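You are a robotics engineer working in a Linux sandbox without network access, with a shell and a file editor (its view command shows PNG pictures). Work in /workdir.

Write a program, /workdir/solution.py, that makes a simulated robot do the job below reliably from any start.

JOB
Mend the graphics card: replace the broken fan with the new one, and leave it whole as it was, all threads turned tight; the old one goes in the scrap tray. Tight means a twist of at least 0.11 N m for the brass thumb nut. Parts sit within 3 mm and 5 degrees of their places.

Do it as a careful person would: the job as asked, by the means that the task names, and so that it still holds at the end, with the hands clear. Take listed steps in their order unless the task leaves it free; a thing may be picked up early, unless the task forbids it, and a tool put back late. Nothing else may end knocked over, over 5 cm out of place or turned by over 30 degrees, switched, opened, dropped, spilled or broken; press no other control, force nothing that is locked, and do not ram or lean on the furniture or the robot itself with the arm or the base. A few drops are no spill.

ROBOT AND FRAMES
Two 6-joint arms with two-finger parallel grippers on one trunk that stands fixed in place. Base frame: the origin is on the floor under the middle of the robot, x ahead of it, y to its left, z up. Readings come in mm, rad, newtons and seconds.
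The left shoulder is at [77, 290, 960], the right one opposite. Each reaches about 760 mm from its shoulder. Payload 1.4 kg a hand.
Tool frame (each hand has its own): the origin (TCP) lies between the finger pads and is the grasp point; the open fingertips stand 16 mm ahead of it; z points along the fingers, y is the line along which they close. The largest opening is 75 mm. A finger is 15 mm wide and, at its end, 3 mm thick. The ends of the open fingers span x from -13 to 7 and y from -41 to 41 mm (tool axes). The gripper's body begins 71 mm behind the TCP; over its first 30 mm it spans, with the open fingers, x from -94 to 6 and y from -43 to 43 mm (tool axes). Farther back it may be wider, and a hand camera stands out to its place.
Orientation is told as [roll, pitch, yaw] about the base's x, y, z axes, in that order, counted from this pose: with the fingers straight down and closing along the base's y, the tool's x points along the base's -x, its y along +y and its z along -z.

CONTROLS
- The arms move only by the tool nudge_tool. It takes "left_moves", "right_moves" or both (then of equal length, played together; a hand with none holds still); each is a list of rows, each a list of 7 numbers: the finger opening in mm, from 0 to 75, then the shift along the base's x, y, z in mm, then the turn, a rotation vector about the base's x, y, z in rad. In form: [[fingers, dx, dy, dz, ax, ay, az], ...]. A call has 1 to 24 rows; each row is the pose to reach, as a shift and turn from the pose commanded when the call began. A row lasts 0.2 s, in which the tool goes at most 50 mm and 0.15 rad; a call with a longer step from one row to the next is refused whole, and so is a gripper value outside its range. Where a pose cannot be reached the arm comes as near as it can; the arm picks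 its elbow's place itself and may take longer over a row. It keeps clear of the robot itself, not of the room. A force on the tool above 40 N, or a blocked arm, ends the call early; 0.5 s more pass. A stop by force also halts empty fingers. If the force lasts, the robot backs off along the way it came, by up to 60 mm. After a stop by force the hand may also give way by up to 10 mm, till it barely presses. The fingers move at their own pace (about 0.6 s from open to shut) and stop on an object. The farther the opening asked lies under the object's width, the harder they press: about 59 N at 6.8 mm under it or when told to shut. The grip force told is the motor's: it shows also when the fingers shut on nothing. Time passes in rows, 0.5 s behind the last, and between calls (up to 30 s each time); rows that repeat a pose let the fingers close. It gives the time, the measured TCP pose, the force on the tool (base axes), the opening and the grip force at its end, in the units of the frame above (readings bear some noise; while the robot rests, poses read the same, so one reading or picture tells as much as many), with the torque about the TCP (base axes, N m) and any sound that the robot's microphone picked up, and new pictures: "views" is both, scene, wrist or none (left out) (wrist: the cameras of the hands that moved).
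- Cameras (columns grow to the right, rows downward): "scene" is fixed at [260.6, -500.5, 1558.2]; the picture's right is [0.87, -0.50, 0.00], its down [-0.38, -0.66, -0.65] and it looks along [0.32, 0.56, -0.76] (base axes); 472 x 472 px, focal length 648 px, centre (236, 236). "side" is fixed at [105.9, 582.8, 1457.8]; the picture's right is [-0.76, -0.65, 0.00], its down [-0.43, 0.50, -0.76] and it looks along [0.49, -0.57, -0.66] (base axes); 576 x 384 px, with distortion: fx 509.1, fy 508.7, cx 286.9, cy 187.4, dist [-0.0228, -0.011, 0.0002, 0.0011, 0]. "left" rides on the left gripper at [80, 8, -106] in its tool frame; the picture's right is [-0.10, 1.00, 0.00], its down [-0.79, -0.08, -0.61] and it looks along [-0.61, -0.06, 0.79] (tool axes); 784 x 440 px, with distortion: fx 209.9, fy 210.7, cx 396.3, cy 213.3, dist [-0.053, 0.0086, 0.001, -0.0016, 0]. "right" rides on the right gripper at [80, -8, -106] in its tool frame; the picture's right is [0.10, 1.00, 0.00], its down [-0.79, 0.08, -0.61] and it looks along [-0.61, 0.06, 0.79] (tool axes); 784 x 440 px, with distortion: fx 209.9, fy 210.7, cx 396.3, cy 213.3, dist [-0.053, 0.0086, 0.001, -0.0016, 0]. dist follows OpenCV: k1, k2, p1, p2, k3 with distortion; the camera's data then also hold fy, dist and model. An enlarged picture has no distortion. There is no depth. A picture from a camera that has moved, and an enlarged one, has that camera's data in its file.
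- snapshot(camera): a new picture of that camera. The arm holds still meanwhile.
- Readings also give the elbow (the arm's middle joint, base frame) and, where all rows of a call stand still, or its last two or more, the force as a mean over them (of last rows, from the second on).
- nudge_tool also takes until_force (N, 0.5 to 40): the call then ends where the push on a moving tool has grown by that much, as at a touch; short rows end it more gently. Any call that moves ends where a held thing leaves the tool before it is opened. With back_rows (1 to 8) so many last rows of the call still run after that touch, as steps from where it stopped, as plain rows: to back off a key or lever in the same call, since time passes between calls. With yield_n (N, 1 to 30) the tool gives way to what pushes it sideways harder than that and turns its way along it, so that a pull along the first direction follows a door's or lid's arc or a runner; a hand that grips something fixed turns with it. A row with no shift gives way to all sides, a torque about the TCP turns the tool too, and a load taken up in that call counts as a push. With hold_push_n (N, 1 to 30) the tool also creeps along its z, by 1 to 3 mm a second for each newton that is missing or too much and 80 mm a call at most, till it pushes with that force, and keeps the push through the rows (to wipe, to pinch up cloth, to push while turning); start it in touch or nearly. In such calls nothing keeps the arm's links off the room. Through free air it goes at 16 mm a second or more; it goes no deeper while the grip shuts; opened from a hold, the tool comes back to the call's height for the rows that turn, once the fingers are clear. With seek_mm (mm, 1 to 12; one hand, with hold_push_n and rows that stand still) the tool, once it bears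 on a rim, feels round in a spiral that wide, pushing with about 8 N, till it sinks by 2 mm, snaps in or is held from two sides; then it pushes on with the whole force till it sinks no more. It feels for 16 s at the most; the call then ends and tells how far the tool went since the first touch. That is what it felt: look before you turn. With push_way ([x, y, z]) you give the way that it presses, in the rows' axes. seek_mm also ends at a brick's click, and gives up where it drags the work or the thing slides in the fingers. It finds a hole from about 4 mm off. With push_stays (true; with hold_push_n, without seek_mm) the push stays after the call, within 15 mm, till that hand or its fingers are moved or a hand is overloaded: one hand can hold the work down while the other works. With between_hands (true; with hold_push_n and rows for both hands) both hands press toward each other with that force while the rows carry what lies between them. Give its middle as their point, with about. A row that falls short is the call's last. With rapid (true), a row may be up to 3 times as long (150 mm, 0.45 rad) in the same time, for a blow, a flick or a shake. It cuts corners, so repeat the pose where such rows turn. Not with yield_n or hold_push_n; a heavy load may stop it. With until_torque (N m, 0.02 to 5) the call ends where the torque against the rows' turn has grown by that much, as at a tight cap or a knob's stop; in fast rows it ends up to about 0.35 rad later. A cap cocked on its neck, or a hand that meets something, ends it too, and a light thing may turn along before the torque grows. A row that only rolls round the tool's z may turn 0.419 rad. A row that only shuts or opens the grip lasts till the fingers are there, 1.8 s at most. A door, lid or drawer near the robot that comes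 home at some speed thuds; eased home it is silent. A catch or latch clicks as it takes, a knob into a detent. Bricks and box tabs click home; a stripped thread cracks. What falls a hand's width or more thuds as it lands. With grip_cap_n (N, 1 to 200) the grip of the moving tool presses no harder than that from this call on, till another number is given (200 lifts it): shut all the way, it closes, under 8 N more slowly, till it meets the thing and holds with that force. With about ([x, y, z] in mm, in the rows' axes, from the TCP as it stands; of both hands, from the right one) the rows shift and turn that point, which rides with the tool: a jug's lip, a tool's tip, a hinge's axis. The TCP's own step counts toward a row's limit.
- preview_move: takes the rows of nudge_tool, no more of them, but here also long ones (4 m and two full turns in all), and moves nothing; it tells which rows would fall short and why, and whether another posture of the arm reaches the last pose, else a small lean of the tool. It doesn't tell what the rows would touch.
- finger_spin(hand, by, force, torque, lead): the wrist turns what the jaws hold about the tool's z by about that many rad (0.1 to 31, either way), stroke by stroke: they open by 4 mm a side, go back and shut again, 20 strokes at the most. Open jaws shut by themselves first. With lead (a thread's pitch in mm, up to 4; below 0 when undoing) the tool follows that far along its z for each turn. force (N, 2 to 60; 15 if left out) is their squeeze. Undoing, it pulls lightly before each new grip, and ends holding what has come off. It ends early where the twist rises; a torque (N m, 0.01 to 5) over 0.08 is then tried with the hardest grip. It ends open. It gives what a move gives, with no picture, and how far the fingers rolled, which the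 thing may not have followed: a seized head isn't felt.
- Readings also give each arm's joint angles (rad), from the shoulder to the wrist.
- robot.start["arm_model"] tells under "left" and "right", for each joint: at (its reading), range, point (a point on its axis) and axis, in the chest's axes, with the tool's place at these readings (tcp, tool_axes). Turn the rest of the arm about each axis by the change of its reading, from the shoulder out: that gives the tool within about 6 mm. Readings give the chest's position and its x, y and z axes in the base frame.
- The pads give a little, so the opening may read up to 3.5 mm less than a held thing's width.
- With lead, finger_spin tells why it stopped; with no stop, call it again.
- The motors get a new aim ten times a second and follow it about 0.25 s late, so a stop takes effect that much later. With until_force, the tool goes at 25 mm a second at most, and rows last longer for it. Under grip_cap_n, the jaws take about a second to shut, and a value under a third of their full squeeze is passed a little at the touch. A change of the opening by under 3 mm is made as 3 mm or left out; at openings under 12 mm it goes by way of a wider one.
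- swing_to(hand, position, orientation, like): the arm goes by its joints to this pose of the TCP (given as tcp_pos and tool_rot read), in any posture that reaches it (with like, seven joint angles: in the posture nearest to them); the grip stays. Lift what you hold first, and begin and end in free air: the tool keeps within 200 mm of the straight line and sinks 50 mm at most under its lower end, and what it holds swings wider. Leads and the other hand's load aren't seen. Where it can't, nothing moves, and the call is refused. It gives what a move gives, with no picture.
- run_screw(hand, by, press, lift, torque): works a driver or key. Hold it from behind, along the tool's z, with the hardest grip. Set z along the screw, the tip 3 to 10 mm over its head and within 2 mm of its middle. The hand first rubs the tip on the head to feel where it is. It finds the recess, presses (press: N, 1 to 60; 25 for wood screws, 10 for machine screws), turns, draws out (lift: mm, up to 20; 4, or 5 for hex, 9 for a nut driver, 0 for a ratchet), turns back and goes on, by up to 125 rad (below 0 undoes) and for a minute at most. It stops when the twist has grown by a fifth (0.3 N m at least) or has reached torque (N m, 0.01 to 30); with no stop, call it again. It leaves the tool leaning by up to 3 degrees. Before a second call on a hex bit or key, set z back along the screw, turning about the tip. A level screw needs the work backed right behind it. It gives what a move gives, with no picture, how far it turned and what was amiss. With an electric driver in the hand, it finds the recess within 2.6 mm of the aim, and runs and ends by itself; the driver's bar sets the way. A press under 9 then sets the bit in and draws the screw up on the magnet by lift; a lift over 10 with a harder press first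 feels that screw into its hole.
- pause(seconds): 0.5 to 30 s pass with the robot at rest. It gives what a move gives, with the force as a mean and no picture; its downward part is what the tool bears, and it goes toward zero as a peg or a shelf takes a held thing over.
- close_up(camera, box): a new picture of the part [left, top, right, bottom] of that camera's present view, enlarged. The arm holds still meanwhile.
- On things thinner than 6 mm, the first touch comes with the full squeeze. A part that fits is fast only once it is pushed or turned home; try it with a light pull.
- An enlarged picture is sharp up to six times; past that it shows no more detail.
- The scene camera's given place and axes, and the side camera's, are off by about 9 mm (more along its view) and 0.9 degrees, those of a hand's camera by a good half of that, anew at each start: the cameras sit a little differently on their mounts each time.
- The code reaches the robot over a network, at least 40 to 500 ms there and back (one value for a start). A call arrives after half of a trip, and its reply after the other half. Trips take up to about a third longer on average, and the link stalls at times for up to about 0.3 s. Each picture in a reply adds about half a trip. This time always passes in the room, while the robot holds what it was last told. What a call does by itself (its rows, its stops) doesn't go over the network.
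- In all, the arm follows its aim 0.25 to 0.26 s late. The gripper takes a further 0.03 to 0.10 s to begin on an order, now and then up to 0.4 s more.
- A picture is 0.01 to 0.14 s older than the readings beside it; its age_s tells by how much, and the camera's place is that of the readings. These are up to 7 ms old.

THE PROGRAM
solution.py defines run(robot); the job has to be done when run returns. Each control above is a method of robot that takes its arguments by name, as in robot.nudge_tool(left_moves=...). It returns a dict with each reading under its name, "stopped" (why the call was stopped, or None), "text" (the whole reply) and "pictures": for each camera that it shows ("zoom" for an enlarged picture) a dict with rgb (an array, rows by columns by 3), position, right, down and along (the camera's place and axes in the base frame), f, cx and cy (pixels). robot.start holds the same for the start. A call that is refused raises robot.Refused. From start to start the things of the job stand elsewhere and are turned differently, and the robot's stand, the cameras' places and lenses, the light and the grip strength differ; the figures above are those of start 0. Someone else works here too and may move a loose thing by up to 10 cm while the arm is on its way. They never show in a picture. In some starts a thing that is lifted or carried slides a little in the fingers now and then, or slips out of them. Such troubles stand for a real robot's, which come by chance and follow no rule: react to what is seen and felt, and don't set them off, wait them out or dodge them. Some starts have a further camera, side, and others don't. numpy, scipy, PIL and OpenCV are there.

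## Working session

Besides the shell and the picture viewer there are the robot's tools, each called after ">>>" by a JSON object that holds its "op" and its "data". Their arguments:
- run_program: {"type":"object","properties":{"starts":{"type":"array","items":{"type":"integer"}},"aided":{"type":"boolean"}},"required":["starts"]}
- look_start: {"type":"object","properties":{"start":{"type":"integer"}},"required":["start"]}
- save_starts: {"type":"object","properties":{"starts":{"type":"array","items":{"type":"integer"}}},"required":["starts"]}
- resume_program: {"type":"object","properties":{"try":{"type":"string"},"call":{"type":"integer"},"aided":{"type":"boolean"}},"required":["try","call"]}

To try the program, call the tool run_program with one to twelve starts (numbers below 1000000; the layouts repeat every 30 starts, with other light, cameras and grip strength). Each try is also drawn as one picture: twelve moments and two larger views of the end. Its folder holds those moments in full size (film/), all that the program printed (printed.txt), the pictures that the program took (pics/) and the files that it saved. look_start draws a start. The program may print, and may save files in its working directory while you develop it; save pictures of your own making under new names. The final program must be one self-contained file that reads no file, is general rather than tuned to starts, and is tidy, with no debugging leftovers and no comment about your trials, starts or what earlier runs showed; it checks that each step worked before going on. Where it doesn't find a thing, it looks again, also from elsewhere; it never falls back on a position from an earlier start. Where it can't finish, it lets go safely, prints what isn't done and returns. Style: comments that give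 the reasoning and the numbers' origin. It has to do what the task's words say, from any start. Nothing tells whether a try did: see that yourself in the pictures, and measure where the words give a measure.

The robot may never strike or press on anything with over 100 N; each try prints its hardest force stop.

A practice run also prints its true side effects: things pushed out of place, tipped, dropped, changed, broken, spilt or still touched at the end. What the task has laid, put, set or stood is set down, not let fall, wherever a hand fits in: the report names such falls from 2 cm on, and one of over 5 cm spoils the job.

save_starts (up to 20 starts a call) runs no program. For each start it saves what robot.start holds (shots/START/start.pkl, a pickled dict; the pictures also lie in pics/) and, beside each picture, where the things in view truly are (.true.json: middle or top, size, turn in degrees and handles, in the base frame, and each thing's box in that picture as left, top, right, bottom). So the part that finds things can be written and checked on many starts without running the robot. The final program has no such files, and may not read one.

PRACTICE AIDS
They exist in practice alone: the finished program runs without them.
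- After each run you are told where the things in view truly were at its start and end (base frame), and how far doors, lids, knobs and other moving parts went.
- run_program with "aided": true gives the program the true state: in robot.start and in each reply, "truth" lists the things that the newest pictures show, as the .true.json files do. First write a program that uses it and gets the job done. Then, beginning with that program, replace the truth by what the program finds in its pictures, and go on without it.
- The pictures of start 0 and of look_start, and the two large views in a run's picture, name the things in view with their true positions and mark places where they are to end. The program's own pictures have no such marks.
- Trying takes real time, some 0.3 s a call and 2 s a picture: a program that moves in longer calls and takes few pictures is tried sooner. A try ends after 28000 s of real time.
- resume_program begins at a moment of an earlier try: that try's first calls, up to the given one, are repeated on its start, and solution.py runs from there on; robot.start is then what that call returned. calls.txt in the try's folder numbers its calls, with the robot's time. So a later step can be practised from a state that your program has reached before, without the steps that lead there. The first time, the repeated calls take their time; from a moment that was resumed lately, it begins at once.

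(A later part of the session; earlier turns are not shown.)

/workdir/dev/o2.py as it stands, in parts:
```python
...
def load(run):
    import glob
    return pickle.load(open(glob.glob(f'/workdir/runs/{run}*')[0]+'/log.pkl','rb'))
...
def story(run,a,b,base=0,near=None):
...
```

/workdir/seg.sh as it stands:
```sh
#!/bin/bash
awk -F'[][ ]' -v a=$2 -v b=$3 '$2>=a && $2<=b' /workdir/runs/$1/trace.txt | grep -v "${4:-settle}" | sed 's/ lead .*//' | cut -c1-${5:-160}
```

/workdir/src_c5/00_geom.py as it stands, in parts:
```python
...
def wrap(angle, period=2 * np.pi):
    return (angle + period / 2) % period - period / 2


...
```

View /workdir/m.png

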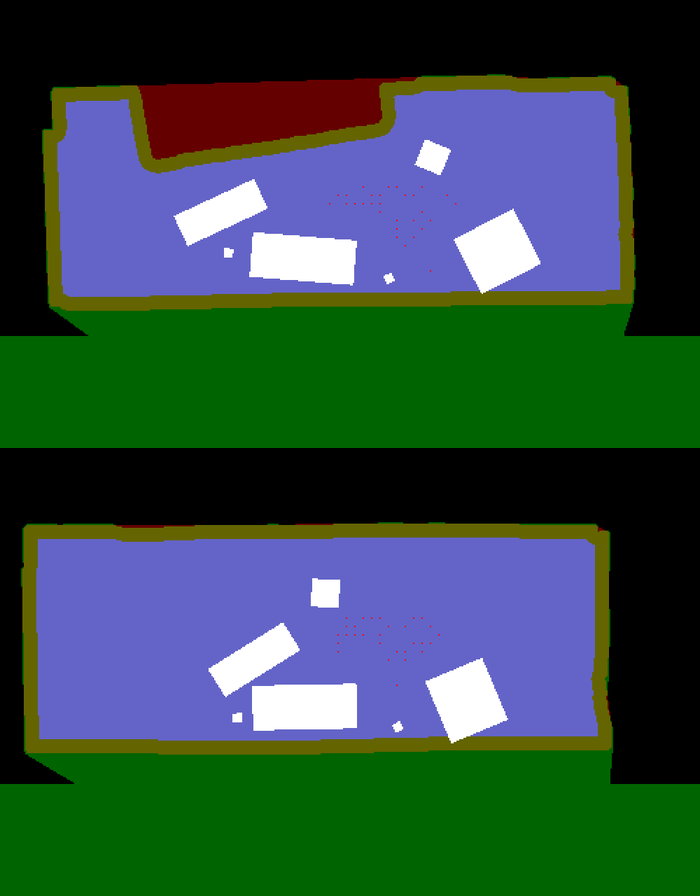

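```bash
cd /workdir && cat > t.py <<'E'
exec(open('dev/o2.py').read())
story('022_start66',135,168)
E
python3 t.py | cut -c1-220; ./seg.sh 022_start66 135 168 "settle" 150
```

```text
136  1r 323.3 [480.7 217.9 795.4] q7 -1.897 gap 34.4 F [4.0, -0.3, -2.4] Tz 0.05 | nut [482, 219, 783] -91/0 card [443, 175, 760] -129/0  []
137  3r 325.0 [480.7 217.9 794.9] q7 -1.899 gap 14.5 F [0.4, 0.0, -0.1] Tz 0.0 | nut [482, 219, 783] -91/0 card [443, 175, 760] -129/0  []
138 21r 330.0 [483.1 218.2 796.8] q7 1.923 gap 14.5 F [5.0, 1.6, -0.1] Tz -0.05 | nut [482, 219, 784] 139/1 card [443, 175, 761] -128/1  []
139 21r 335.3 [480.5 219.5 793.6] q7 -1.888 gap 33.6 F [1.1, -1.0, 0.7] Tz 0.07 | nut [481, 219, 784] 139/0 card [443, 176, 760] -128/0  []
141  1r 336.8 [479.4 216.9 794.3] q7 -1.88 gap 33.6 F [3.0, -0.8, -3.2] Tz -0.02 | nut [481, 219, 784] 139/0 card [443, 176, 760] -128/0  []
142  1r 337.9 [481.7 216.  798. ] q7 -1.894 gap 33.6 F [6.4, -1.9, -1.7] Tz 0.08 | nut [481, 219, 784] 139/0 card [443, 176, 760] -128/0  []
143  1r 338.9 [480.8 216.7 796.8] q7 -1.881 gap 33.6 F [-2.7, 0.4, 1.3] Tz -0.04 | nut [481, 219, 784] 139/0 card [443, 176, 760] -128/0  []
144  3r 340.5 [480.5 216.9 797.6] q7 -1.878 gap 14.5 F [2.0, -0.5, 0.7] Tz 0.0 | nut [482, 219, 784] 138/0 card [443, 175, 760] -129/0  []
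145 21r 345.6 [483.6 218.1 800.2] q7 1.915 gap 14.5 F [5.9, 2.2, -0.9] Tz -0.08 | nut [482, 219, 785] 6/2 card [443, 176, 761] -128/2  []
146 21r 350.8 [480.4 218.2 793.3] q7 -1.892 gap 34.4 F [1.0, -0.6, 1.7] Tz 0.07 | nut [482, 220, 784] 2/0 card [443, 176, 760] -128/0  []
148  1r 352.4 [480.6 218.6 796.1] q7 -1.894 gap 34.4 F [3.8, -1.7, -2.5] Tz 0.02 | nut [482, 220, 784] 2/0 card [443, 176, 760] -128/0  []
149  1r 353.4 [481.4 217.9 799.5] q7 -1.88 gap 34.4 F [4.3, -1.2, -3.2] Tz -0.03 | nut [482, 220, 784] 2/0 card [443, 176, 760] -128/0  []
150  3r 355.0 [480.8 217.8 799. ] q7 -1.876 gap 14.5 F [2.1, -1.3, 0.3] Tz -0.05 | nut [482, 220, 784] 2/0 card [443, 176, 760] -128/0  []
151 21r 360.1 [483.5 217.7 801.6] q7 1.918 gap 14.5 F [5.8, 2.3, -0.6] Tz -0.07 | nut [482, 219, 786] -129/1 card [443, 176, 761] -128/1  []
153 11r 363.6 [480.5 218.4 802.9] q7 1.93 gap 14.5 F [0.4, 1.6, -8.0] Tz 0.0 | nut [480, 220, 787] -128/2 card [442, 176, 762] -127/2  []
154 17r 367.9 [477.1 217.4 810.4] q7 1.92 gap 14.5 F [0.9, 0.0, -8.1] Tz 0.06 | nut [476, 219, 794] -129/5 card [440, 175, 767] -125/5  []
155 15r 371.7 [477.1 220.8 812.7] q7 1.913 gap 14.5 F [1.6, -0.4, -7.2] Tz 0.03 | nut [476, 220, 796] -129/6 card [439, 176, 769] -124/6  []
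157 13r 375.8 [479.7 222.6 799.9] q7 1.922 gap 14.5 F [2.3, 0.7, 6.9] Tz 0.03 | nut [478, 223, 786] -126/1 card [441, 177, 761] -125/1  []
158 20r 380.8 [480.3 215.9 795.6] q7 -1.892 gap 33.6 F [-1.8, -0.7, 2.2] Tz 0.01 | nut [478, 223, 785] -144/0 card [441, 178, 760] -125/0  []
160  1r 382.4 [473.8 222.1 793.1] q7 -1.887 gap 33.6 F [7.1, -1.3, -2.7] Tz -0.05 | nut [478, 223, 785] -144/0 card [441, 178, 760] -125/0  []
161  1r 383.4 [478.5 221.  798.6] q7 -1.876 gap 33.6 F [3.3, -0.8, -3.2] Tz -0.03 | nut [478, 223, 785] -144/0 card [441, 178, 760] -125/0  []
162  1r 384.4 [475.2 222.3 795.7] q7 -1.874 gap 33.6 F [4.0, -0.5, -0.6] Tz 0.0 | nut [478, 223, 785] -144/0 card [441, 178, 760] -125/0  []
163  1r 385.4 [475.9 221.5 796.4] q7 -1.89 gap 33.6 F [5.3, -0.8, -2.3] Tz 0.03 | nut [478, 223, 785] -144/0 card [441, 178, 760] -125/0  []
164  3r 387.0 [476.2 221.9 795.9] q7 -1.892 gap 14.3 F [2.0, -1.3, 0.1] Tz 0.02 | nut [477, 223, 785] -144/0 card [441, 178, 760] -125/0  []
165 21r 392.0 [482.7 219.1 797.1] q7 1.883 gap 14.3 F [7.0, 0.5, -1.2] Tz -0.4 | nut [482, 219, 785] 82/0 card [480, 277, 760] 94/0  []
[135 321.7]      fit card span 7.5 n 167/207 0.81  [ 0.3 -0.2 -0.2 -0.3  0.2  0.2] 0.1s
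[137 325.0]    rise pred 3.56 stud [477.6 215.2] yaw [-128.9    0.4] cd [ 2.6 -4. ] truth@137 [482, 219, 783, -91, 0] [361, 58, 748, -110, 0]
[138 330.0]    turned [4.01] rise 4.07 roll 2.0 F [5.0, 1.6, -0.1] T [-0.17, -0.11, -0.05] gap 14.5
[140 335.3]      fit card span 7.5 n 156/206 0.76  [ 0.7 -0.3 -0.9 -0.3 -0.4  0.4] 0.1s
[144 340.5]    rise pred 4.07 stud [476.6 215.2] yaw [-128.5    0.5] cd [ 3.2 -4. ] truth@144 [482, 219, 784, 138, 0] [361, 58, 748, -110, 0]
[145 345.6]    turned [3.99] rise 4.58 roll 2.0 F [5.9, 2.2, -0.9] T [-0.03, -0.22, -0.08] gap 14.5
[147 350.8]      fit card span 7.5 n 160/204 0.78  [-1.1  0.2  1.1 -0.2  0.2 -0.1] 0.1s
[150 355.0]    rise pred 4.58 stud [477.4 215.8] yaw [-128.6    0.3] cd [ 2.7 -4. ] truth@150 [482, 220, 784, 2, 0] [361, 58, 748, -110, 0]
[151 360.1]    turned [3.99] rise 5.09 roll 2.0 F [5.8, 2.3, -0.6] T [0.02, -0.22, -0.07] gap 14.5
[152 360.1]      fit card span 7.5 n 281/295 0.95  [ 1.4  2.5  1.1 -1.  -0.1  0. ] 0.1s
[156 371.7]      fit card span 7.5 n 284/300 0.95  [ 0.4 -4.4  7.5 -5.2  2.5  4.8] 0.1s
[157 375.8]   lifts_off False
[159 380.8]      fit card span 7.5 n 185/206 0.90  [-1.7 -5.  -2.1 -0.2 -0.1  3.1] 0.1s
[164 387.0]    rise pred 5.09 stud [472.7 219.9] yaw [-125.4    0.3] cd [ 4. -4.] truth@164 [477, 223, 785, -144, 0] [361, 58, 748, -110, 0]
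[165 392.0]    turned [4.01] rise 5.1 roll 1.97 F [7.0, 0.5, -1.2] T [0.02, 0.05, -0.4] gap 14.3
[166 392.0]      fit card span 7.5 n 20/285 0.07 FAIL [ 1.3  9.6  1.5  3.5  1.5 -2.3] 0.2s
[167 392.0]      fit card span 7.5 n 23/294 0.08 FAIL [ 1.5  9.9  2.2  2.3  2.2 -4.2] 0.1s
[168 392.0]      fit card span 33 n 68/321 0.21 FAIL [ -62.4    5.1  -12.3    7.6    6.9 -138.5] 1.1s
```

```bash
cd /workdir && grep -n "lifts_off" runs/02[12]*/trace.txt | cut -c1-100
```

```text
runs/021_start0/trace.txt:108:[106 239.1]   lifts_off True
runs/021_start0/trace.txt:173:[159 384.2]   lifts_off True
runs/021_start3/trace.txt:91:[79 202.0]   lifts_off True
runs/021_start3/trace.txt:156:[135 358.9]   lifts_off True
runs/021_start5/trace.txt:107:[96 205.3]   lifts_off True
runs/021_start5/trace.txt:172:[157 350.7]   lifts_off True
runs/021_start7/trace.txt:107:[95 250.5]   lifts_off True
runs/021_start7/trace.txt:172:[155 416.8]   lifts_off True
runs/022_start61/trace.txt:81:[84 179.2]   lifts_off True
runs/022_start61/trace.txt:134:[147 324.2]   lifts_off True
runs/022_start62/trace.txt:95:[108 231.2]   lifts_off True
runs/022_start62/trace.txt:148:[180 391.9]   lifts_off True
runs/022_start64/trace.txt:94:[116 240.5]   lifts_off True
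runs/022_start64/trace.txt:147:[180 392.5]   lifts_off True
runs/022_start66/trace.txt:81:[87 202.2]   lifts_off True
runs/022_start66/trace.txt:134:[157 375.8]   lifts_off False
runs/022_start68/trace.txt:80:[87 203.4]   lifts_off True
runs/022_start68/trace.txt:133:[160 376.4]   lifts_off True
runs/022_start69/trace.txt:94:[111 257.5]   lifts_off True
runs/022_start69/trace.txt:147:[175 421.8]   lifts_off True
runs/022_start70/trace.txt:95:[118 224.6]   lifts_off True
runs/022_start70/trace.txt:148:[195 380.9]   lifts_off True
runs/022_start71/trace.txt:95:[112 221.4]   lifts_off True
runs/022_start71/trace.txt:148:[187 386.0]   lifts_off False
runs/022_start71/trace.txt:155:[197 405.8]   lifts_off True
```

```bash
cd /workdir && cat > t.py <<'E'
exec(open('dev/o2.py').read())
story('022_start71',176,198)
import re
for r in sorted(glob.glob('runs/02[12]_*')):
    r=r.split('/')[1]; L=load(r)
    for l in open(f'runs/{r}/trace.txt'):
        if 'lifts_off' in l:
            n=int(l[1:].split()[0]); out=[]
            for i in range(n-16,n):
                nm,k,o=L[i]
                if nm=='nudge_tool' and 'left_moves' in k and (len(k['left_moves'])>18 or i>n-8):
                    T=[t for t in o.get('truth') or [] if 'centre' in t]; p=np.array(o['left_tcp_pos'])
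                    nuts=sorted([t for t in T if 'nut' in t['name']],key=lambda t:np.linalg.norm(t['centre']-p)); card=[t for t in T if t['name']=='graphics card']
                    if nuts and card: out.append(f"{i+1}:{int(wrap(nuts[0]['yaw']-card[0]['yaw'],360))}/{int(nuts[0]['centre'][2])}/{int(card[0]['centre'][2])}/{o['left_wrist_torque'][2]}")
            print(r[4:],l.split()[-1],*out[-6:])
E
python3 t.py | cut -c1-220
```

```text
176 20r 363.1 [495.3 368.  797.4] q7 -1.906 gap 33.6 F [1.2, 0.6, 1.2] Tz 0.07 | nut [497, 364, 784] -48/0 card [476, 309, 760] -108/0  []
178  1r 364.2 [494.1 365.5 798.3] q7 -1.906 gap 33.6 F [2.0, 0.1, -3.0] Tz 0.02 | nut [497, 364, 784] -48/0 card [476, 309, 760] -108/0  []
179  1r 365.2 [496.5 364.6 800.3] q7 -1.906 gap 33.6 F [3.8, -0.4, -2.6] Tz 0.03 | nut [497, 364, 784] -48/0 card [476, 309, 760] -108/0  []
180  3r 366.7 [497.  364.2 799.4] q7 -1.906 gap 14.6 F [-0.2, -0.2, -0.3] Tz -0.04 | nut [497, 364, 784] -48/0 card [476, 309, 760] -108/0  []
181 21r 371.5 [496.1 366.4 800.7] q7 1.915 gap 14.6 F [6.5, 3.0, 0.1] Tz -0.07 | nut [495, 365, 785] -178/0 card [475, 310, 760] -107/0  []
183 11r 374.6 [492.6 365.8 803.1] q7 1.923 gap 14.6 F [3.4, 1.3, -6.9] Tz -0.03 | nut [492, 364, 786] -178/1 card [473, 309, 761] -106/1  []
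184 15r 378.3 [488.5 363.8 806.9] q7 1.913 gap 14.6 F [0.7, -0.1, -9.0] Tz 0.07 | nut [488, 362, 790] -178/3 card [470, 307, 764] -104/3  []
185 17r 382.3 [488.1 364.3 811.5] q7 1.913 gap 14.6 F [0.6, -0.2, -8.4] Tz -0.01 | nut [487, 362, 795] -178/5 card [469, 308, 767] -103/5  []
187 14r 386.0 [495.8 367.  799.2] q7 1.916 gap 14.6 F [3.2, 1.9, 6.1] Tz -0.04 | nut [496, 364, 785] -178/0 card [475, 310, 760] -107/0  []
188 21r 391.1 [495.9 366.3 798.5] q7 -1.908 gap 33.6 F [1.8, -0.8, 1.5] Tz 0.07 | nut [496, 364, 785] -180/0 card [475, 309, 760] -107/0  []
190  1r 392.2 [493.7 365.5 799.6] q7 -1.894 gap 33.6 F [3.9, 0.8, -2.4] Tz -0.05 | nut [496, 364, 785] -180/0 card [475, 309, 760] -107/0  []
191  3r 393.7 [495.1 364.9 799.2] q7 -1.894 gap 14.3 F [0.9, -0.2, -0.2] Tz -0.02 | nut [495, 365, 785] -179/0 card [475, 310, 760] -107/0  []
192 21r 398.5 [495.5 367.  800.5] q7 1.911 gap 14.3 F [4.8, 3.7, 0.2] Tz -0.09 | nut [495, 365, 785] 50/1 card [475, 310, 760] -107/0  []
194 11r 401.6 [493.6 363.5 808.9] q7 1.92 gap 14.3 F [-0.4, 1.2, -4.1] Tz -0.07 | nut [493, 361, 793] 50/1 card [475, 310, 760] -107/0  []
195  7r 403.7 [492.7 367.6 813.9] q7 1.906 gap 14.3 F [-0.4, -0.7, -4.6] Tz 0.09 | nut [493, 362, 798] 50/1 card [475, 310, 760] -107/0  []
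197  6r 405.8 [490.6 366.2 821.4] q7 1.906 gap 14.3 F [-0.3, 0.8, -3.6] Tz 0.02 | nut [491, 362, 806] 50/1 card [475, 310, 760] -107/0  []
198 17r 410.1 [412.5 404.6 789.7] q7 0.251 gap 14.3 F [0.2, 0.0, 2.1] Tz 0.08 | nut [413, 399, 778] -41/2 card [475, 310, 760] -107/0  []
start0 True 96:-116/785/760/0.04 100:-116/785/760/-0.06 101:-116/785/760/0.01 102:113/786/760/-0.06 104:113/796/760/-0.03 106:113/806/760/-0.02
start0 True 150:-106/785/760/0.03 153:-106/785/760/-0.07 154:-106/785/760/0.01 155:122/785/760/-0.04 157:122/796/760/-0.02 159:122/805/760/-0.07
start3 True 71:169/785/760/0.04 73:169/785/760/0.03 74:169/785/760/-0.04 75:38/785/760/-0.06 77:38/796/760/0.01 79:38/804/760/-0.02
start3 True 123:-7/784/760/0.04 128:-138/785/760/-0.12 129:-144/785/760/0.04 131:86/785/760/-0.04 133:86/797/760/-0.05 135:86/806/760/-0.03
start5 True 88:-152/785/760/-0.07 89:-152/785/760/0.03 91:-152/785/760/0.02 92:77/785/760/-0.08 94:77/796/760/-0.06 96:77/804/760/-0.02
start5 True 149:-162/785/760/0.07 151:-162/785/760/0.09 152:-162/785/760/0.04 153:67/785/760/-0.06 155:66/795/760/-0.06 157:66/804/760/-0.03
start7 True 87:-172/785/760/-0.04 88:-175/785/760/0.03 90:-175/785/760/-0.01 91:54/785/760/-0.01 93:54/795/760/-0.03 95:54/804/760/-0.07
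start7 True 147:-180/785/760/0.07 149:-180/785/760/-0.08 150:-180/785/760/-0.03 151:49/785/760/-0.07 153:49/795/760/-0.06 155:49/805/760/-0.07
start61 True 76:-102/785/760/-0.04 77:-102/785/760/0.04 79:-102/785/760/-0.05 80:128/785/760/-0.06 82:128/795/760/-0.02 84:128/804/760/-0.05
start61 True 138:-105/785/760/0.05 141:-105/785/760/0.05 142:-105/785/760/-0.06 143:125/785/760/-0.06 145:125/796/760/-0.06 147:125/805/760/-0.02
start62 True 98:-175/785/760/0.08 102:-175/785/760/0.09 103:-175/785/760/-0.01 104:53/785/760/-0.07 106:53/795/760/-0.05 108:53/804/760/-0.03
start62 True 172:-127/785/761/-0.06 173:-127/785/760/0.05 175:-127/785/760/0.02 176:103/785/760/-0.08 178:103/795/760/-0.05 180:103/804/760/-0.08
start64 True 106:-98/785/760/0.06 110:-98/785/760/0.02 111:-98/785/760/0.04 112:132/785/760/-0.04 114:132/794/760/-0.06 116:132/804/760/-0.06
start64 True 172:-170/785/760/0.07 174:-170/785/760/-0.03 175:-170/785/760/0.05 176:59/785/760/-0.04 178:59/796/760/-0.06 180:59/805/760/0.0
start66 True 77:-115/785/760/0.06 81:-115/785/760/0.07 82:-116/785/760/0.02 83:114/785/760/-0.01 85:114/795/760/-0.07 87:114/803/760/-0.03
start66 False 146:130/784/760/0.07 151:-1/786/761/-0.07 153:-1/787/762/0.0 154:-4/794/767/0.06 155:-5/796/769/0.03 157:-1/786/761/0.03
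start68 True 77:-97/785/760/0.06 81:-97/785/760/0.01 82:-97/785/760/0.04 83:132/785/760/-0.07 85:132/795/760/-0.07 87:132/804/760/-0.06
start68 True 149:-178/785/760/0.05 154:-178/785/760/0.04 155:-178/785/760/0.01 156:51/785/760/-0.06 158:51/796/760/-0.04 160:51/803/760/-0.02
start69 True 103:-172/785/760/0.08 105:-172/785/760/0.03 106:-172/785/760/0.04 107:57/785/760/-0.09 109:57/796/760/-0.09 111:57/804/760/-0.04
start69 True 167:-129/785/760/0.06 169:-129/785/760/0.07 170:-128/785/760/0.04 171:101/785/760/-0.07 173:101/797/760/-0.03 175:101/807/760/-0.01
start70 True 108:-107/785/760/0.06 112:-107/785/760/-0.04 113:-106/785/760/-0.01 114:122/785/760/-0.07 116:122/796/760/-0.06 118:122/805/760/-0.05
start70 True 187:-118/785/760/0.06 189:-118/785/760/-0.01 190:-118/785/760/0.0 191:110/785/760/-0.05 193:110/796/760/-0.01 195:110/808/760/-0.01
start71 True 104:-118/785/760/0.09 106:-118/785/760/-0.08 107:-118/785/760/-0.01 108:112/785/760/-0.08 110:112/794/760/-0.02 112:112/803/760/-0.07
start71 False 176:60/784/760/0.07 181:-71/785/760/-0.07 183:-72/786/761/-0.03 184:-74/790/764/0.07 185:-75/795/767/-0.01 187:-71/785/760/-0.04
start71 True 188:-73/785/760/0.07 191:-72/785/760/-0.02 192:157/785/760/-0.09 194:157/793/760/-0.07 195:157/798/760/0.09 197:157/806/760/0.02
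```

```bash
cd /workdir && cat > t.py <<'E'
exec(open('dev/o2.py').read())
for r in sorted(glob.glob('runs/02[12]_*')):
    r=r.split('/')[1]; L=load(r); prev=0
    for l in open(f'runs/{r}/trace.txt'):
        if 'lifts_off' in l:
            n=int(l[1:].split()[0]); out=[]; last=None; lasth=None
            for i in range(prev,n-4):
                nm,k,o=L[i]
                if nm=='nudge_tool' and 'left_moves' in k:
                    T=[t for t in o.get('truth') or [] if 'centre' in t]; p=np.array(o['left_tcp_pos'])
                    nuts=sorted([t for t in T if 'nut' in t['name']],key=lambda t:np.linalg.norm(t['centre']-p)); card=[t for t in T if t['name']=='graphics card']
                    if nuts and card and np.linalg.norm(nuts[0]['centre']-p)<25 and nuts[0]['centre'][2]>775:
                        rel=nuts[0]['yaw']-card[0]['yaw']; h=np.degrees(o['left_tool_rot'][2])
                        if last is not None:
                            shut=o['left_finger_gap']<20 and last[3]<20
                            d=wrap(rel-last[0]-(wrap(h-last[1]-100,360)+100 if shut else 0),360); c=wrap(card[0]['yaw']-last[2],360)
                            if abs(d)>4: out.append(f"{i+1}{'S' if shut else 'o'}:{d:.0f}(c{c:.0f})")
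                        last=(rel,h,card[0]['yaw'],o['left_finger_gap'])
            prev=n
            print(r[4:],l.split()[-1],*out)
E
python3 t.py | cut -c1-220
```

```text
start0 True 49o:50(c0) 56o:-137(c5) 61o:-131(c0) 66o:-138(c5) 72o:-129(c0) 78o:-133(c2) 84o:-133(c1) 89o:-130(c0) 95o:-135(c1) 102o:-131(c1)
start0 True 115o:-53(c0) 117o:51(c0) 122o:-134(c1) 126o:-131(c0) 129o:-131(c0) 132o:-131(c0) 136o:-130(c0) 140o:-133(c0) 144o:-130(c0) 149o:-133(c2) 155o:-132(c0)
start3 True 33o:52(c0) 39o:-132(c0) 40o:-16(c0) 44o:-130(c-1) 45o:-26(c0) 49o:-131(c0) 52o:-131(c0) 53o:-24(c0) 59o:-131(c0) 60o:-24(c0) 63o:-132(c0) 67o:-133(c0) 70o:-130(c-1) 75o:-131(c0)
start3 True 92o:51(c0) 96o:-129(c0) 97o:-8(c0) 99o:-132(c0) 104o:-129(c0) 109o:-132(c0) 110o:-13(c0) 112o:-129(c0) 113o:-7(c0) 118o:-134(c1) 119o:-9(c0) 122o:-131(c0) 128o:-131(c0) 129o:-6(c0) 131o:-130(c0)
start5 True 50o:50(c0) 58o:-131(c0) 59o:-16(c0) 63o:-132(c-1) 64o:-26(c0) 67o:-131(c0) 72o:-131(c0) 76o:-132(c0) 80o:-132(c0) 84o:-133(c0) 88o:-131(c1) 92o:-131(c0)
start5 True 106o:13(c0) 108o:51(c0) 113o:-132(c0) 114o:-28(c0) 118o:-133(c0) 119o:-19(c0) 122o:-131(c0) 123o:-13(c0) 127o:-132(c1) 132o:-130(c0) 140o:-131(c0) 144o:-132(c0) 148o:-128(c0) 153o:-131(c1)
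start7 True 48o:51(c0) 50o:-6(c0) 53o:-131(c0) 54o:-17(c0) 57o:-132(c0) 63o:-131(c0) 64o:-9(c0) 69o:-129(c-1) 70o:-26(c0) 74o:-130(c0) 79o:-133(c1) 83o:-130(c-1) 84o:-13(c0) 87o:-133(c1) 91o:-131(c0)
start7 True 106o:36(c0) 108o:51(c0) 113o:-130(c0) 117o:-132(c0) 118o:-20(c0) 121o:-131(c0) 128o:-131(c0) 129o:-25(c0) 132o:-131(c0) 133o:-20(c0) 137o:-130(c-1) 142o:-130(c0) 146o:-132(c0) 147o:-11(c0) 151o:-131(c0)
start61 True
start61 True
start62 True 58o:-30(c0) 63o:-27(c0) 98o:-12(c0)
start62 True 117o:7(c0) 129o:-19(c0)
start64 True
start64 True 145o:-11(c0) 150o:-9(c0) 156o:-10(c0) 161o:-18(c0) 172o:-20(c0)
start66 True 60o:-9(c0)
start66 False 101o:-35(c0) 106o:-28(c0) 124o:-30(c0) 134o:-26(c0)
start68 True
start68 True 96o:-42(c0) 107o:-23(c0) 113o:-17(c0) 119o:-18(c0) 125o:-17(c0)
start69 True 53o:-20(c1) 57o:-15(c0) 73o:-17(c0) 82o:-22(c0)
start69 True 121o:33(c0) 127o:-25(c0)
start70 True 77o:-5(c0)
start70 True 138S:4(c0) 148o:-16(c0)
start71 True 67o:-19(c0)
start71 False 121o:-22(c0) 126o:-21(c0) 132o:-26(c0) 138o:-33(c0) 144o:-29(c0) 151o:-15(c0) 156o:-21(c0) 163o:-23(c0) 176o:-24(c0)
start71 True
```

```bash
cd /workdir && cat > solution.py <<'E'
import numpy as np
def run(robot):
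    def say(tag,o):
        T=[t for t in o.get('truth') or [] if 'centre' in t]; p=np.array(o['left_tcp_pos'])
        nuts=sorted([t for t in T if 'nut' in t['name']],key=lambda t:np.linalg.norm(t['centre']-p)); card=[t for t in T if t['name']=='graphics card']
        f=lambda t:f"{[int(x) for x in t['centre']]} {int(t['yaw'])}/{t['tilt']}"
        print(tag,o['left_joint angles'][6],o['left_finger_gap'],o['left_contact_force'][2],o['left_wrist_torque'][2],f(nuts[0]),f(card[0]),o['stopped'] or '',[l for l in o['text'].split('\n') if 'sound' in l.lower() or 'click' in l or 'crack' in l])
    def go(tag,rows): say(tag,robot.nudge_tool(left_moves=rows))
    for k in range(5): go('ccw',[[0,0,0,0,0,0,.15]])
    go('cw',[[0,0,0,0,0,0,-.15*k] for k in range(1,6)])
    go('up',[[0,0,0,1.5*k,0,0,0] for k in range(1,12)])
    go('down',[[0,0,0,-2*k,0,0,0] for k in range(1,13)])
    for k in range(5): go('ccw',[[0,0,0,0,0,0,.15]])
E
```

```text
(no output)
```

>>> {"op": "resume_program", "data": {"try": "022_start66", "call": 164, "aided": true}}

```text
start 66: the program ran to its end; ended at 405 s after 13 calls; force stops 0; side effects: gpu nut0 is still touched; picture: runs/023_start66/film.png
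truly, at the start (base frame, mm): graphics card middle [447.0, 171.0, 760.0], turned -130.0 degrees; blue fan middle [462.0, 183.0, 764.0], turned -130.0 degrees; new fan middle [596.0, 174.0, 745.0], turned -16.0 degrees; fan shroud middle [444.0, 162.0, 763.0], turned -130.0 degrees; brass thumb nut middle [487.0, 213.0, 780.0], turned -130.0 degrees; brass thumb nut middle [401.0, 111.0, 780.0], turned -130.0 degrees; broken fan middle [426.0, 141.0, 764.0], turned -130.0 degrees; scrap tray top [558.0, -62.0, 744.0], turned -63.0 degrees; scrap tray middle [558.0, -62.0, 753.0], turned -63.0 degrees
truly, at the end (base frame, mm): graphics card middle [439.0, 180.0, 760.0], turned -123.0 degrees; blue fan middle [452.0, 194.0, 764.0], turned -123.0 degrees; new fan middle [596.0, 174.0, 745.0], turned -16.0 degrees; fan shroud middle [437.0, 170.0, 763.0], turned -123.0 degrees; brass thumb nut middle [480.0, 222.0, 788.0], turned -102.0 degrees; brass thumb nut middle [361.0, 58.0, 748.0], turned -110.0 degrees; broken fan middle [422.0, 147.0, 764.0], turned -123.0 degrees; scrap tray top [558.0, -62.0, 744.0], turned -63.0 degrees; scrap tray middle [558.0, -62.0, 753.0], turned -63.0 degrees; leaflet middle [782.0, 64.0, 873.0], turned -83.0 degrees
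ccw -1.772 14.3 0.3 -0.06 [475, 225, 785] -137/0 [440, 179, 760] -124/0  []
ccw -1.618 14.3 1.8 -0.06 [482, 225, 793] -128/2 [439, 180, 760] -123/0  []
ccw -1.449 14.3 0.3 -0.06 [480, 225, 793] -119/2 [439, 180, 760] -123/0  []
ccw -1.316 14.3 0.4 -0.04 [480, 224, 793] -111/2 [439, 180, 760] -123/0  []
ccw -1.171 14.3 0.3 -0.04 [479, 223, 792] -103/1 [439, 180, 760] -123/0  []
cw -1.847 14.3 3.5 0.08 [477, 224, 788] -141/1 [439, 180, 760] -123/0  []
up -1.883 14.3 -2.6 0.04 [475, 224, 791] -143/1 [439, 180, 760] -123/0  []
down -1.883 14.3 1.4 0.05 [481, 222, 788] -143/1 [439, 180, 760] -123/0  []
ccw -1.765 14.3 1.5 -0.05 [480, 224, 788] -137/1 [439, 180, 760] -123/0  []
ccw -1.616 14.3 2.9 -0.06 [481, 225, 788] -128/1 [439, 180, 760] -123/0  []
ccw -1.466 14.3 1.6 -0.07 [481, 225, 788] -120/2 [439, 180, 760] -123/0  []
ccw -1.319 14.3 1.2 -0.05 [481, 224, 788] -111/2 [439, 180, 760] -123/0  []
ccw -1.171 14.3 1.7 -0.04 [481, 223, 788] -103/2 [439, 180, 760] -123/0  []
```

```bash
cd /workdir && for r in runs/01[6-9]* runs/02[0-2]*; do [ -f $r/trace.txt ] && grep -H "TROUBLE.*\(not where\|has moved\|left the tool\|slid\)" $r/trace.txt | sed 's/runs.//;s/.trace.txt//' | head -3 | cut -c1-130; done
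```

```text
017_start10:[208 442.7] TROUBLE the new fan is not where it was
017_start10:[238 498.8] TROUBLE the card has moved
017_start9:[241 510.0] TROUBLE the new fan is not where it was
017_start9:[251 523.6] TROUBLE the new fan is not where it was
017_start9:[417 772.6] TROUBLE the card has moved
018_start0:[190 425.9] TROUBLE the card is not where it was
018_start0:[213 483.0] TROUBLE the card is not where it was
018_start0:[224 504.0] TROUBLE the card has moved
018_start21:[187 412.8] TROUBLE the card is not where it was
018_start21:[200 440.9] TROUBLE the card has moved
018_start21:[207 456.0] TROUBLE the card is not where it was
018_start3:[101 226.3] TROUBLE the card is not where it was
019_start0:[265 539.0] TROUBLE the card is not where it was
019_start0:[283 579.5] TROUBLE the card is not where it was
019_start0:[298 617.2] TROUBLE the card is not where it was
019_start21:[185 443.4] TROUBLE the card has moved
019_start21:[207 489.4] TROUBLE the card is not where it was
019_start21:[222 524.5] TROUBLE the card has moved
020_start0:[246 545.4] TROUBLE the shroud is not where it was
020_start0:[554 1008.5] TROUBLE the card is not where it was
020_start5:[37 54.4] TROUBLE the left arm stopped: stopped in row 14 (left hand): the held thing left the tool; the commanded pose
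021_start0:[205 467.8] TROUBLE the broken fan is not where it was
021_start5:[441 827.9] TROUBLE the thumb nut by the bracket is not where it was
021_start7:[192 491.1] TROUBLE the left arm stopped: stopped in row 11 (left hand): the held thing left the tool; the commanded po
021_start7:[218 526.6] TROUBLE the broken fan is not where it was
021_start7:[228 539.9] TROUBLE the broken fan is not where it was
022_start61:[231 445.3] TROUBLE the shroud has moved
022_start61:[330 596.5] TROUBLE the shroud has slid in the fingers
022_start66:[171 392.0] TROUBLE the card is not where it was
022_start66:[182 421.0] TROUBLE the card has moved
022_start66:[226 500.5] TROUBLE the card is not where it was
022_start71:[255 509.5] TROUBLE the broken fan is not where it was
```

```bash
cd /workdir && cat > jumps.py <<'E'
# things that moved between two truths while no hand was near them
exec(open('dev/o2.py').read())
for r in sorted(sum((glob.glob(f'runs/{a}*') for a in sys.argv[1:]),[])):
    r=r.split('/')[1]
    try: L=load(r)
    except Exception: continue
    last={}; tcp={}
    for i,(n,k,o) in enumerate(L):
        for s in('left','right'):
            if s+'_tcp_pos' in o: tcp[s]=(np.array(o[s+'_tcp_pos']),o[s+'_finger_gap'],o[s+'_grip_force'])
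        for nm,(c,j,touched) in list(last.items()):
            if any(min(np.linalg.norm(p-x) for x in c)<45 for p,g,f in tcp.values()): last[nm]=(c,j,True)
        T={}
        for t in o.get('truth') or []:
            if 'centre' in t: T.setdefault(t['name'],[]).append(np.array(t['centre']))
        for nm,c in T.items():
            if 'nut' in nm and len(c)<2: continue
            if nm in last and not last[nm][2]:
                d=max(min(np.linalg.norm(x-y) for y in last[nm][0]) for x in c)
                if d>20 and (nm in('graphics card','scrap tray','leaflet') or 'graphics card' not in T or 'graphics card' not in last or np.linalg.norm(T['graphics card'][0]-cardwas)<8): print(r,last[nm][1]+1,i+1,nm,[x.round().tolist() for x in last[nm][0]],'->',[x.round().tolist() for x in c],'card',T.get('graphics card'),[v[0].round().tolist() for v in tcp.values()])
            last[nm]=(c,i,any(min(np.linalg.norm(p-x) for x in c)<45 for p,g,f in tcp.values()))
        if 'graphics card' in T: cardwas=T['graphics card'][0]
E
python3 jumps.py 01 02 2>&1 | sed 's/\.0//g' | cut -c1-230 | head -40
```

```text
012_start14 85 86 graphics card [[398, 263, 760]] -> [[477, 229, 760]] card [array([477., 229., 760.])] [[408, 201, 785], [269, 14, 959]]
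017_start10 203 204 new fan [[365, -101, 745]] -> [[434, -75, 745]] card [array([414., 162., 760.])] [[260, 363, 952], [357, -87, 820]]
017_start9 231 232 broken fan [[649, -54, 749]] -> [[632, -68, 749]] card [array([380.,  79., 760.])] [[256, 356, 955], [245, -356, 942]]
018_start0 183 184 graphics card [[399, 76, 760]] -> [[364, 177, 760]] card [array([364., 177., 760.])] [[404, 130, 799], [275, -366, 958]]
018_start0 206 207 graphics card [[364, 177, 760]] -> [[455, 125, 760]] card [array([455., 125., 760.])] [[400, 128, 799], [275, -366, 958]]
018_start0 219 220 graphics card [[455, 125, 760]] -> [[343, 108, 760]] card [array([343., 108., 760.])] [[398, 128, 800], [275, -366, 958]]
018_start0 243 244 graphics card [[343, 108, 760]] -> [[419, 182, 760]] card [array([419., 182., 760.])] [[398, 124, 800], [275, -366, 958]]
018_start21 180 181 graphics card [[419, 144, 760]] -> [[415, 255, 760]] card [array([415., 255., 760.])] [[415, 200, 799], [271, -357, 952]]
018_start21 195 196 graphics card [[415, 256, 760]] -> [[406, 128, 761]] card [array([406., 128., 761.])] [[407, 191, 796], [271, -357, 952]]
018_start3 93 94 graphics card [[411, 100, 760]] -> [[363, -53, 761]] card [array([363., -53., 761.])] [[371, 26, 799], [272, -354, 958]]
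019_start0 256 257 graphics card [[393, 104, 760]] -> [[450, 141, 760]] card [array([450., 141., 760.])] [[444, 53, 792], [275, -367, 958]]
019_start0 257 258 graphics card [[450, 141, 760]] -> [[490, 140, 761]] card [array([490., 140., 761.])] [[449, 60, 794], [275, -367, 958]]
019_start0 274 275 graphics card [[473, 130, 760]] -> [[521, 77, 760]] card [array([521.,  77., 760.])] [[442, 60, 795], [275, -367, 958]]
019_start0 275 276 graphics card [[521, 77, 760]] -> [[478, -20, 763]] card [array([478., -20., 763.])] [[443, 43, 800], [275, -367, 958]]
019_start0 276 277 graphics card [[478, -20, 763]] -> [[401, -17, 761]] card [array([401., -17., 761.])] [[434, 48, 800], [275, -367, 958]]
019_start0 289 290 graphics card [[402, -15, 760]] -> [[362, 44, 760]] card [array([362.,  44., 760.])] [[436, 40, 794], [275, -367, 958]]
019_start0 290 291 graphics card [[362, 44, 760]] -> [[370, 85, 760]] card [array([370.,  85., 760.])] [[433, 38, 797], [275, -367, 958]]
019_start21 180 181 graphics card [[413, 146, 761]] -> [[378, 156, 760]] card [array([378., 156., 760.])] [[420, 202, 791], [271, -357, 952]]
019_start21 198 199 graphics card [[379, 156, 760]] -> [[358, 179, 760]] card [array([358., 179., 760.])] [[415, 194, 793], [271, -357, 952]]
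019_start21 199 200 graphics card [[358, 179, 760]] -> [[367, 254, 761]] card [array([367., 254., 761.])] [[406, 206, 794], [271, -357, 952]]
019_start21 200 201 graphics card [[367, 254, 761]] -> [[426, 275, 761]] card [array([426., 275., 761.])] [[415, 215, 792], [271, -357, 952]]
019_start21 215 216 graphics card [[426, 275, 760]] -> [[471, 239, 760]] card [array([471., 239., 760.])] [[416, 219, 794], [271, -357, 952]]
019_start21 216 217 graphics card [[471, 239, 760]] -> [[479, 190, 760]] card [array([479., 190., 760.])] [[425, 218, 794], [271, -357, 952]]
019_start21 217 218 graphics card [[479, 190, 760]] -> [[444, 165, 760]] card [array([444., 165., 760.])] [[420, 223, 792], [271, -357, 952]]
019_start21 241 242 graphics card [[444, 165, 760]] -> [[391, 168, 760]] card [array([391., 168., 760.])] [[423, 217, 792], [271, -357, 952]]
019_start21 253 254 graphics card [[390, 168, 760]] -> [[372, 188, 760]] card [array([372., 188., 760.])] [[425, 216, 792], [271, -357, 952]]
019_start21 254 255 graphics card [[372, 188, 760]] -> [[376, 259, 760]] card [array([376., 259., 760.])] [[420, 219, 792], [271, -357, 952]]
019_start21 255 256 graphics card [[376, 259, 760]] -> [[413, 287, 760]] card [array([413., 287., 760.])] [[419, 229, 790], [271, -357, 952]]
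020_start0 241 242 fan shroud [[514, 227, 749]] -> [[477, 304, 749]] card [array([400., 120., 760.])] [[516, 226, 825], [263, -368, 952]]
020_start5 168 169 graphics card [[469, 374, 761]] -> [[451, 441, 760]] card [array([451., 441., 760.])] [[452, 502, 798], [268, -364, 953]]
020_start5 184 185 graphics card [[439, 491, 766]] -> [[450, 475, 760]] card [array([450., 475., 760.])] [[448, 531, 798], [268, -364, 953]]
021_start0 200 201 broken fan [[375, -11, 745]] -> [[325, 56, 745]] card [array([396., 116., 760.])] [[282, 361, 951], [361, -12, 819]]
022_start61 240 241 fan shroud [[451, 375, 750]] -> [[449, 374, 772]] card [array([316., 314., 760.])] [[429, 322, 784], [280, -360, 957]]
022_start61 241 242 fan shroud [[449, 374, 772]] -> [[335, 356, 788]] card [array([316., 314., 760.])] [[314, 307, 800], [280, -360, 957]]
022_start61 246 247 fan shroud [[334, 356, 785]] -> [[334, 356, 813]] card [array([316., 314., 760.])] [[312, 305, 826], [280, -360, 957]]
022_start61 247 248 fan shroud [[334, 356, 813]] -> [[437, 330, 779]] card [array([316., 314., 760.])] [[416, 278, 790], [280, -360, 957]]
022_start61 249 250 fan shroud [[437, 330, 779]] -> [[440, 331, 750]] card [array([316., 314., 760.])] [[418, 281, 761], [280, -360, 957]]
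022_start61 260 261 fan shroud [[440, 331, 750]] -> [[440, 331, 771]] card [array([316., 314., 760.])] [[418, 278, 785], [280, -360, 957]]
022_start61 261 262 fan shroud [[440, 331, 771]] -> [[336, 354, 787]] card [array([316., 314., 760.])] [[314, 304, 800], [280, -360, 957]]
022_start61 264 265 fan shroud [[336, 354, 787]] -> [[334, 354, 816]] card [array([316., 314., 760.])] [[312, 304, 830], [280, -360, 957]]
```

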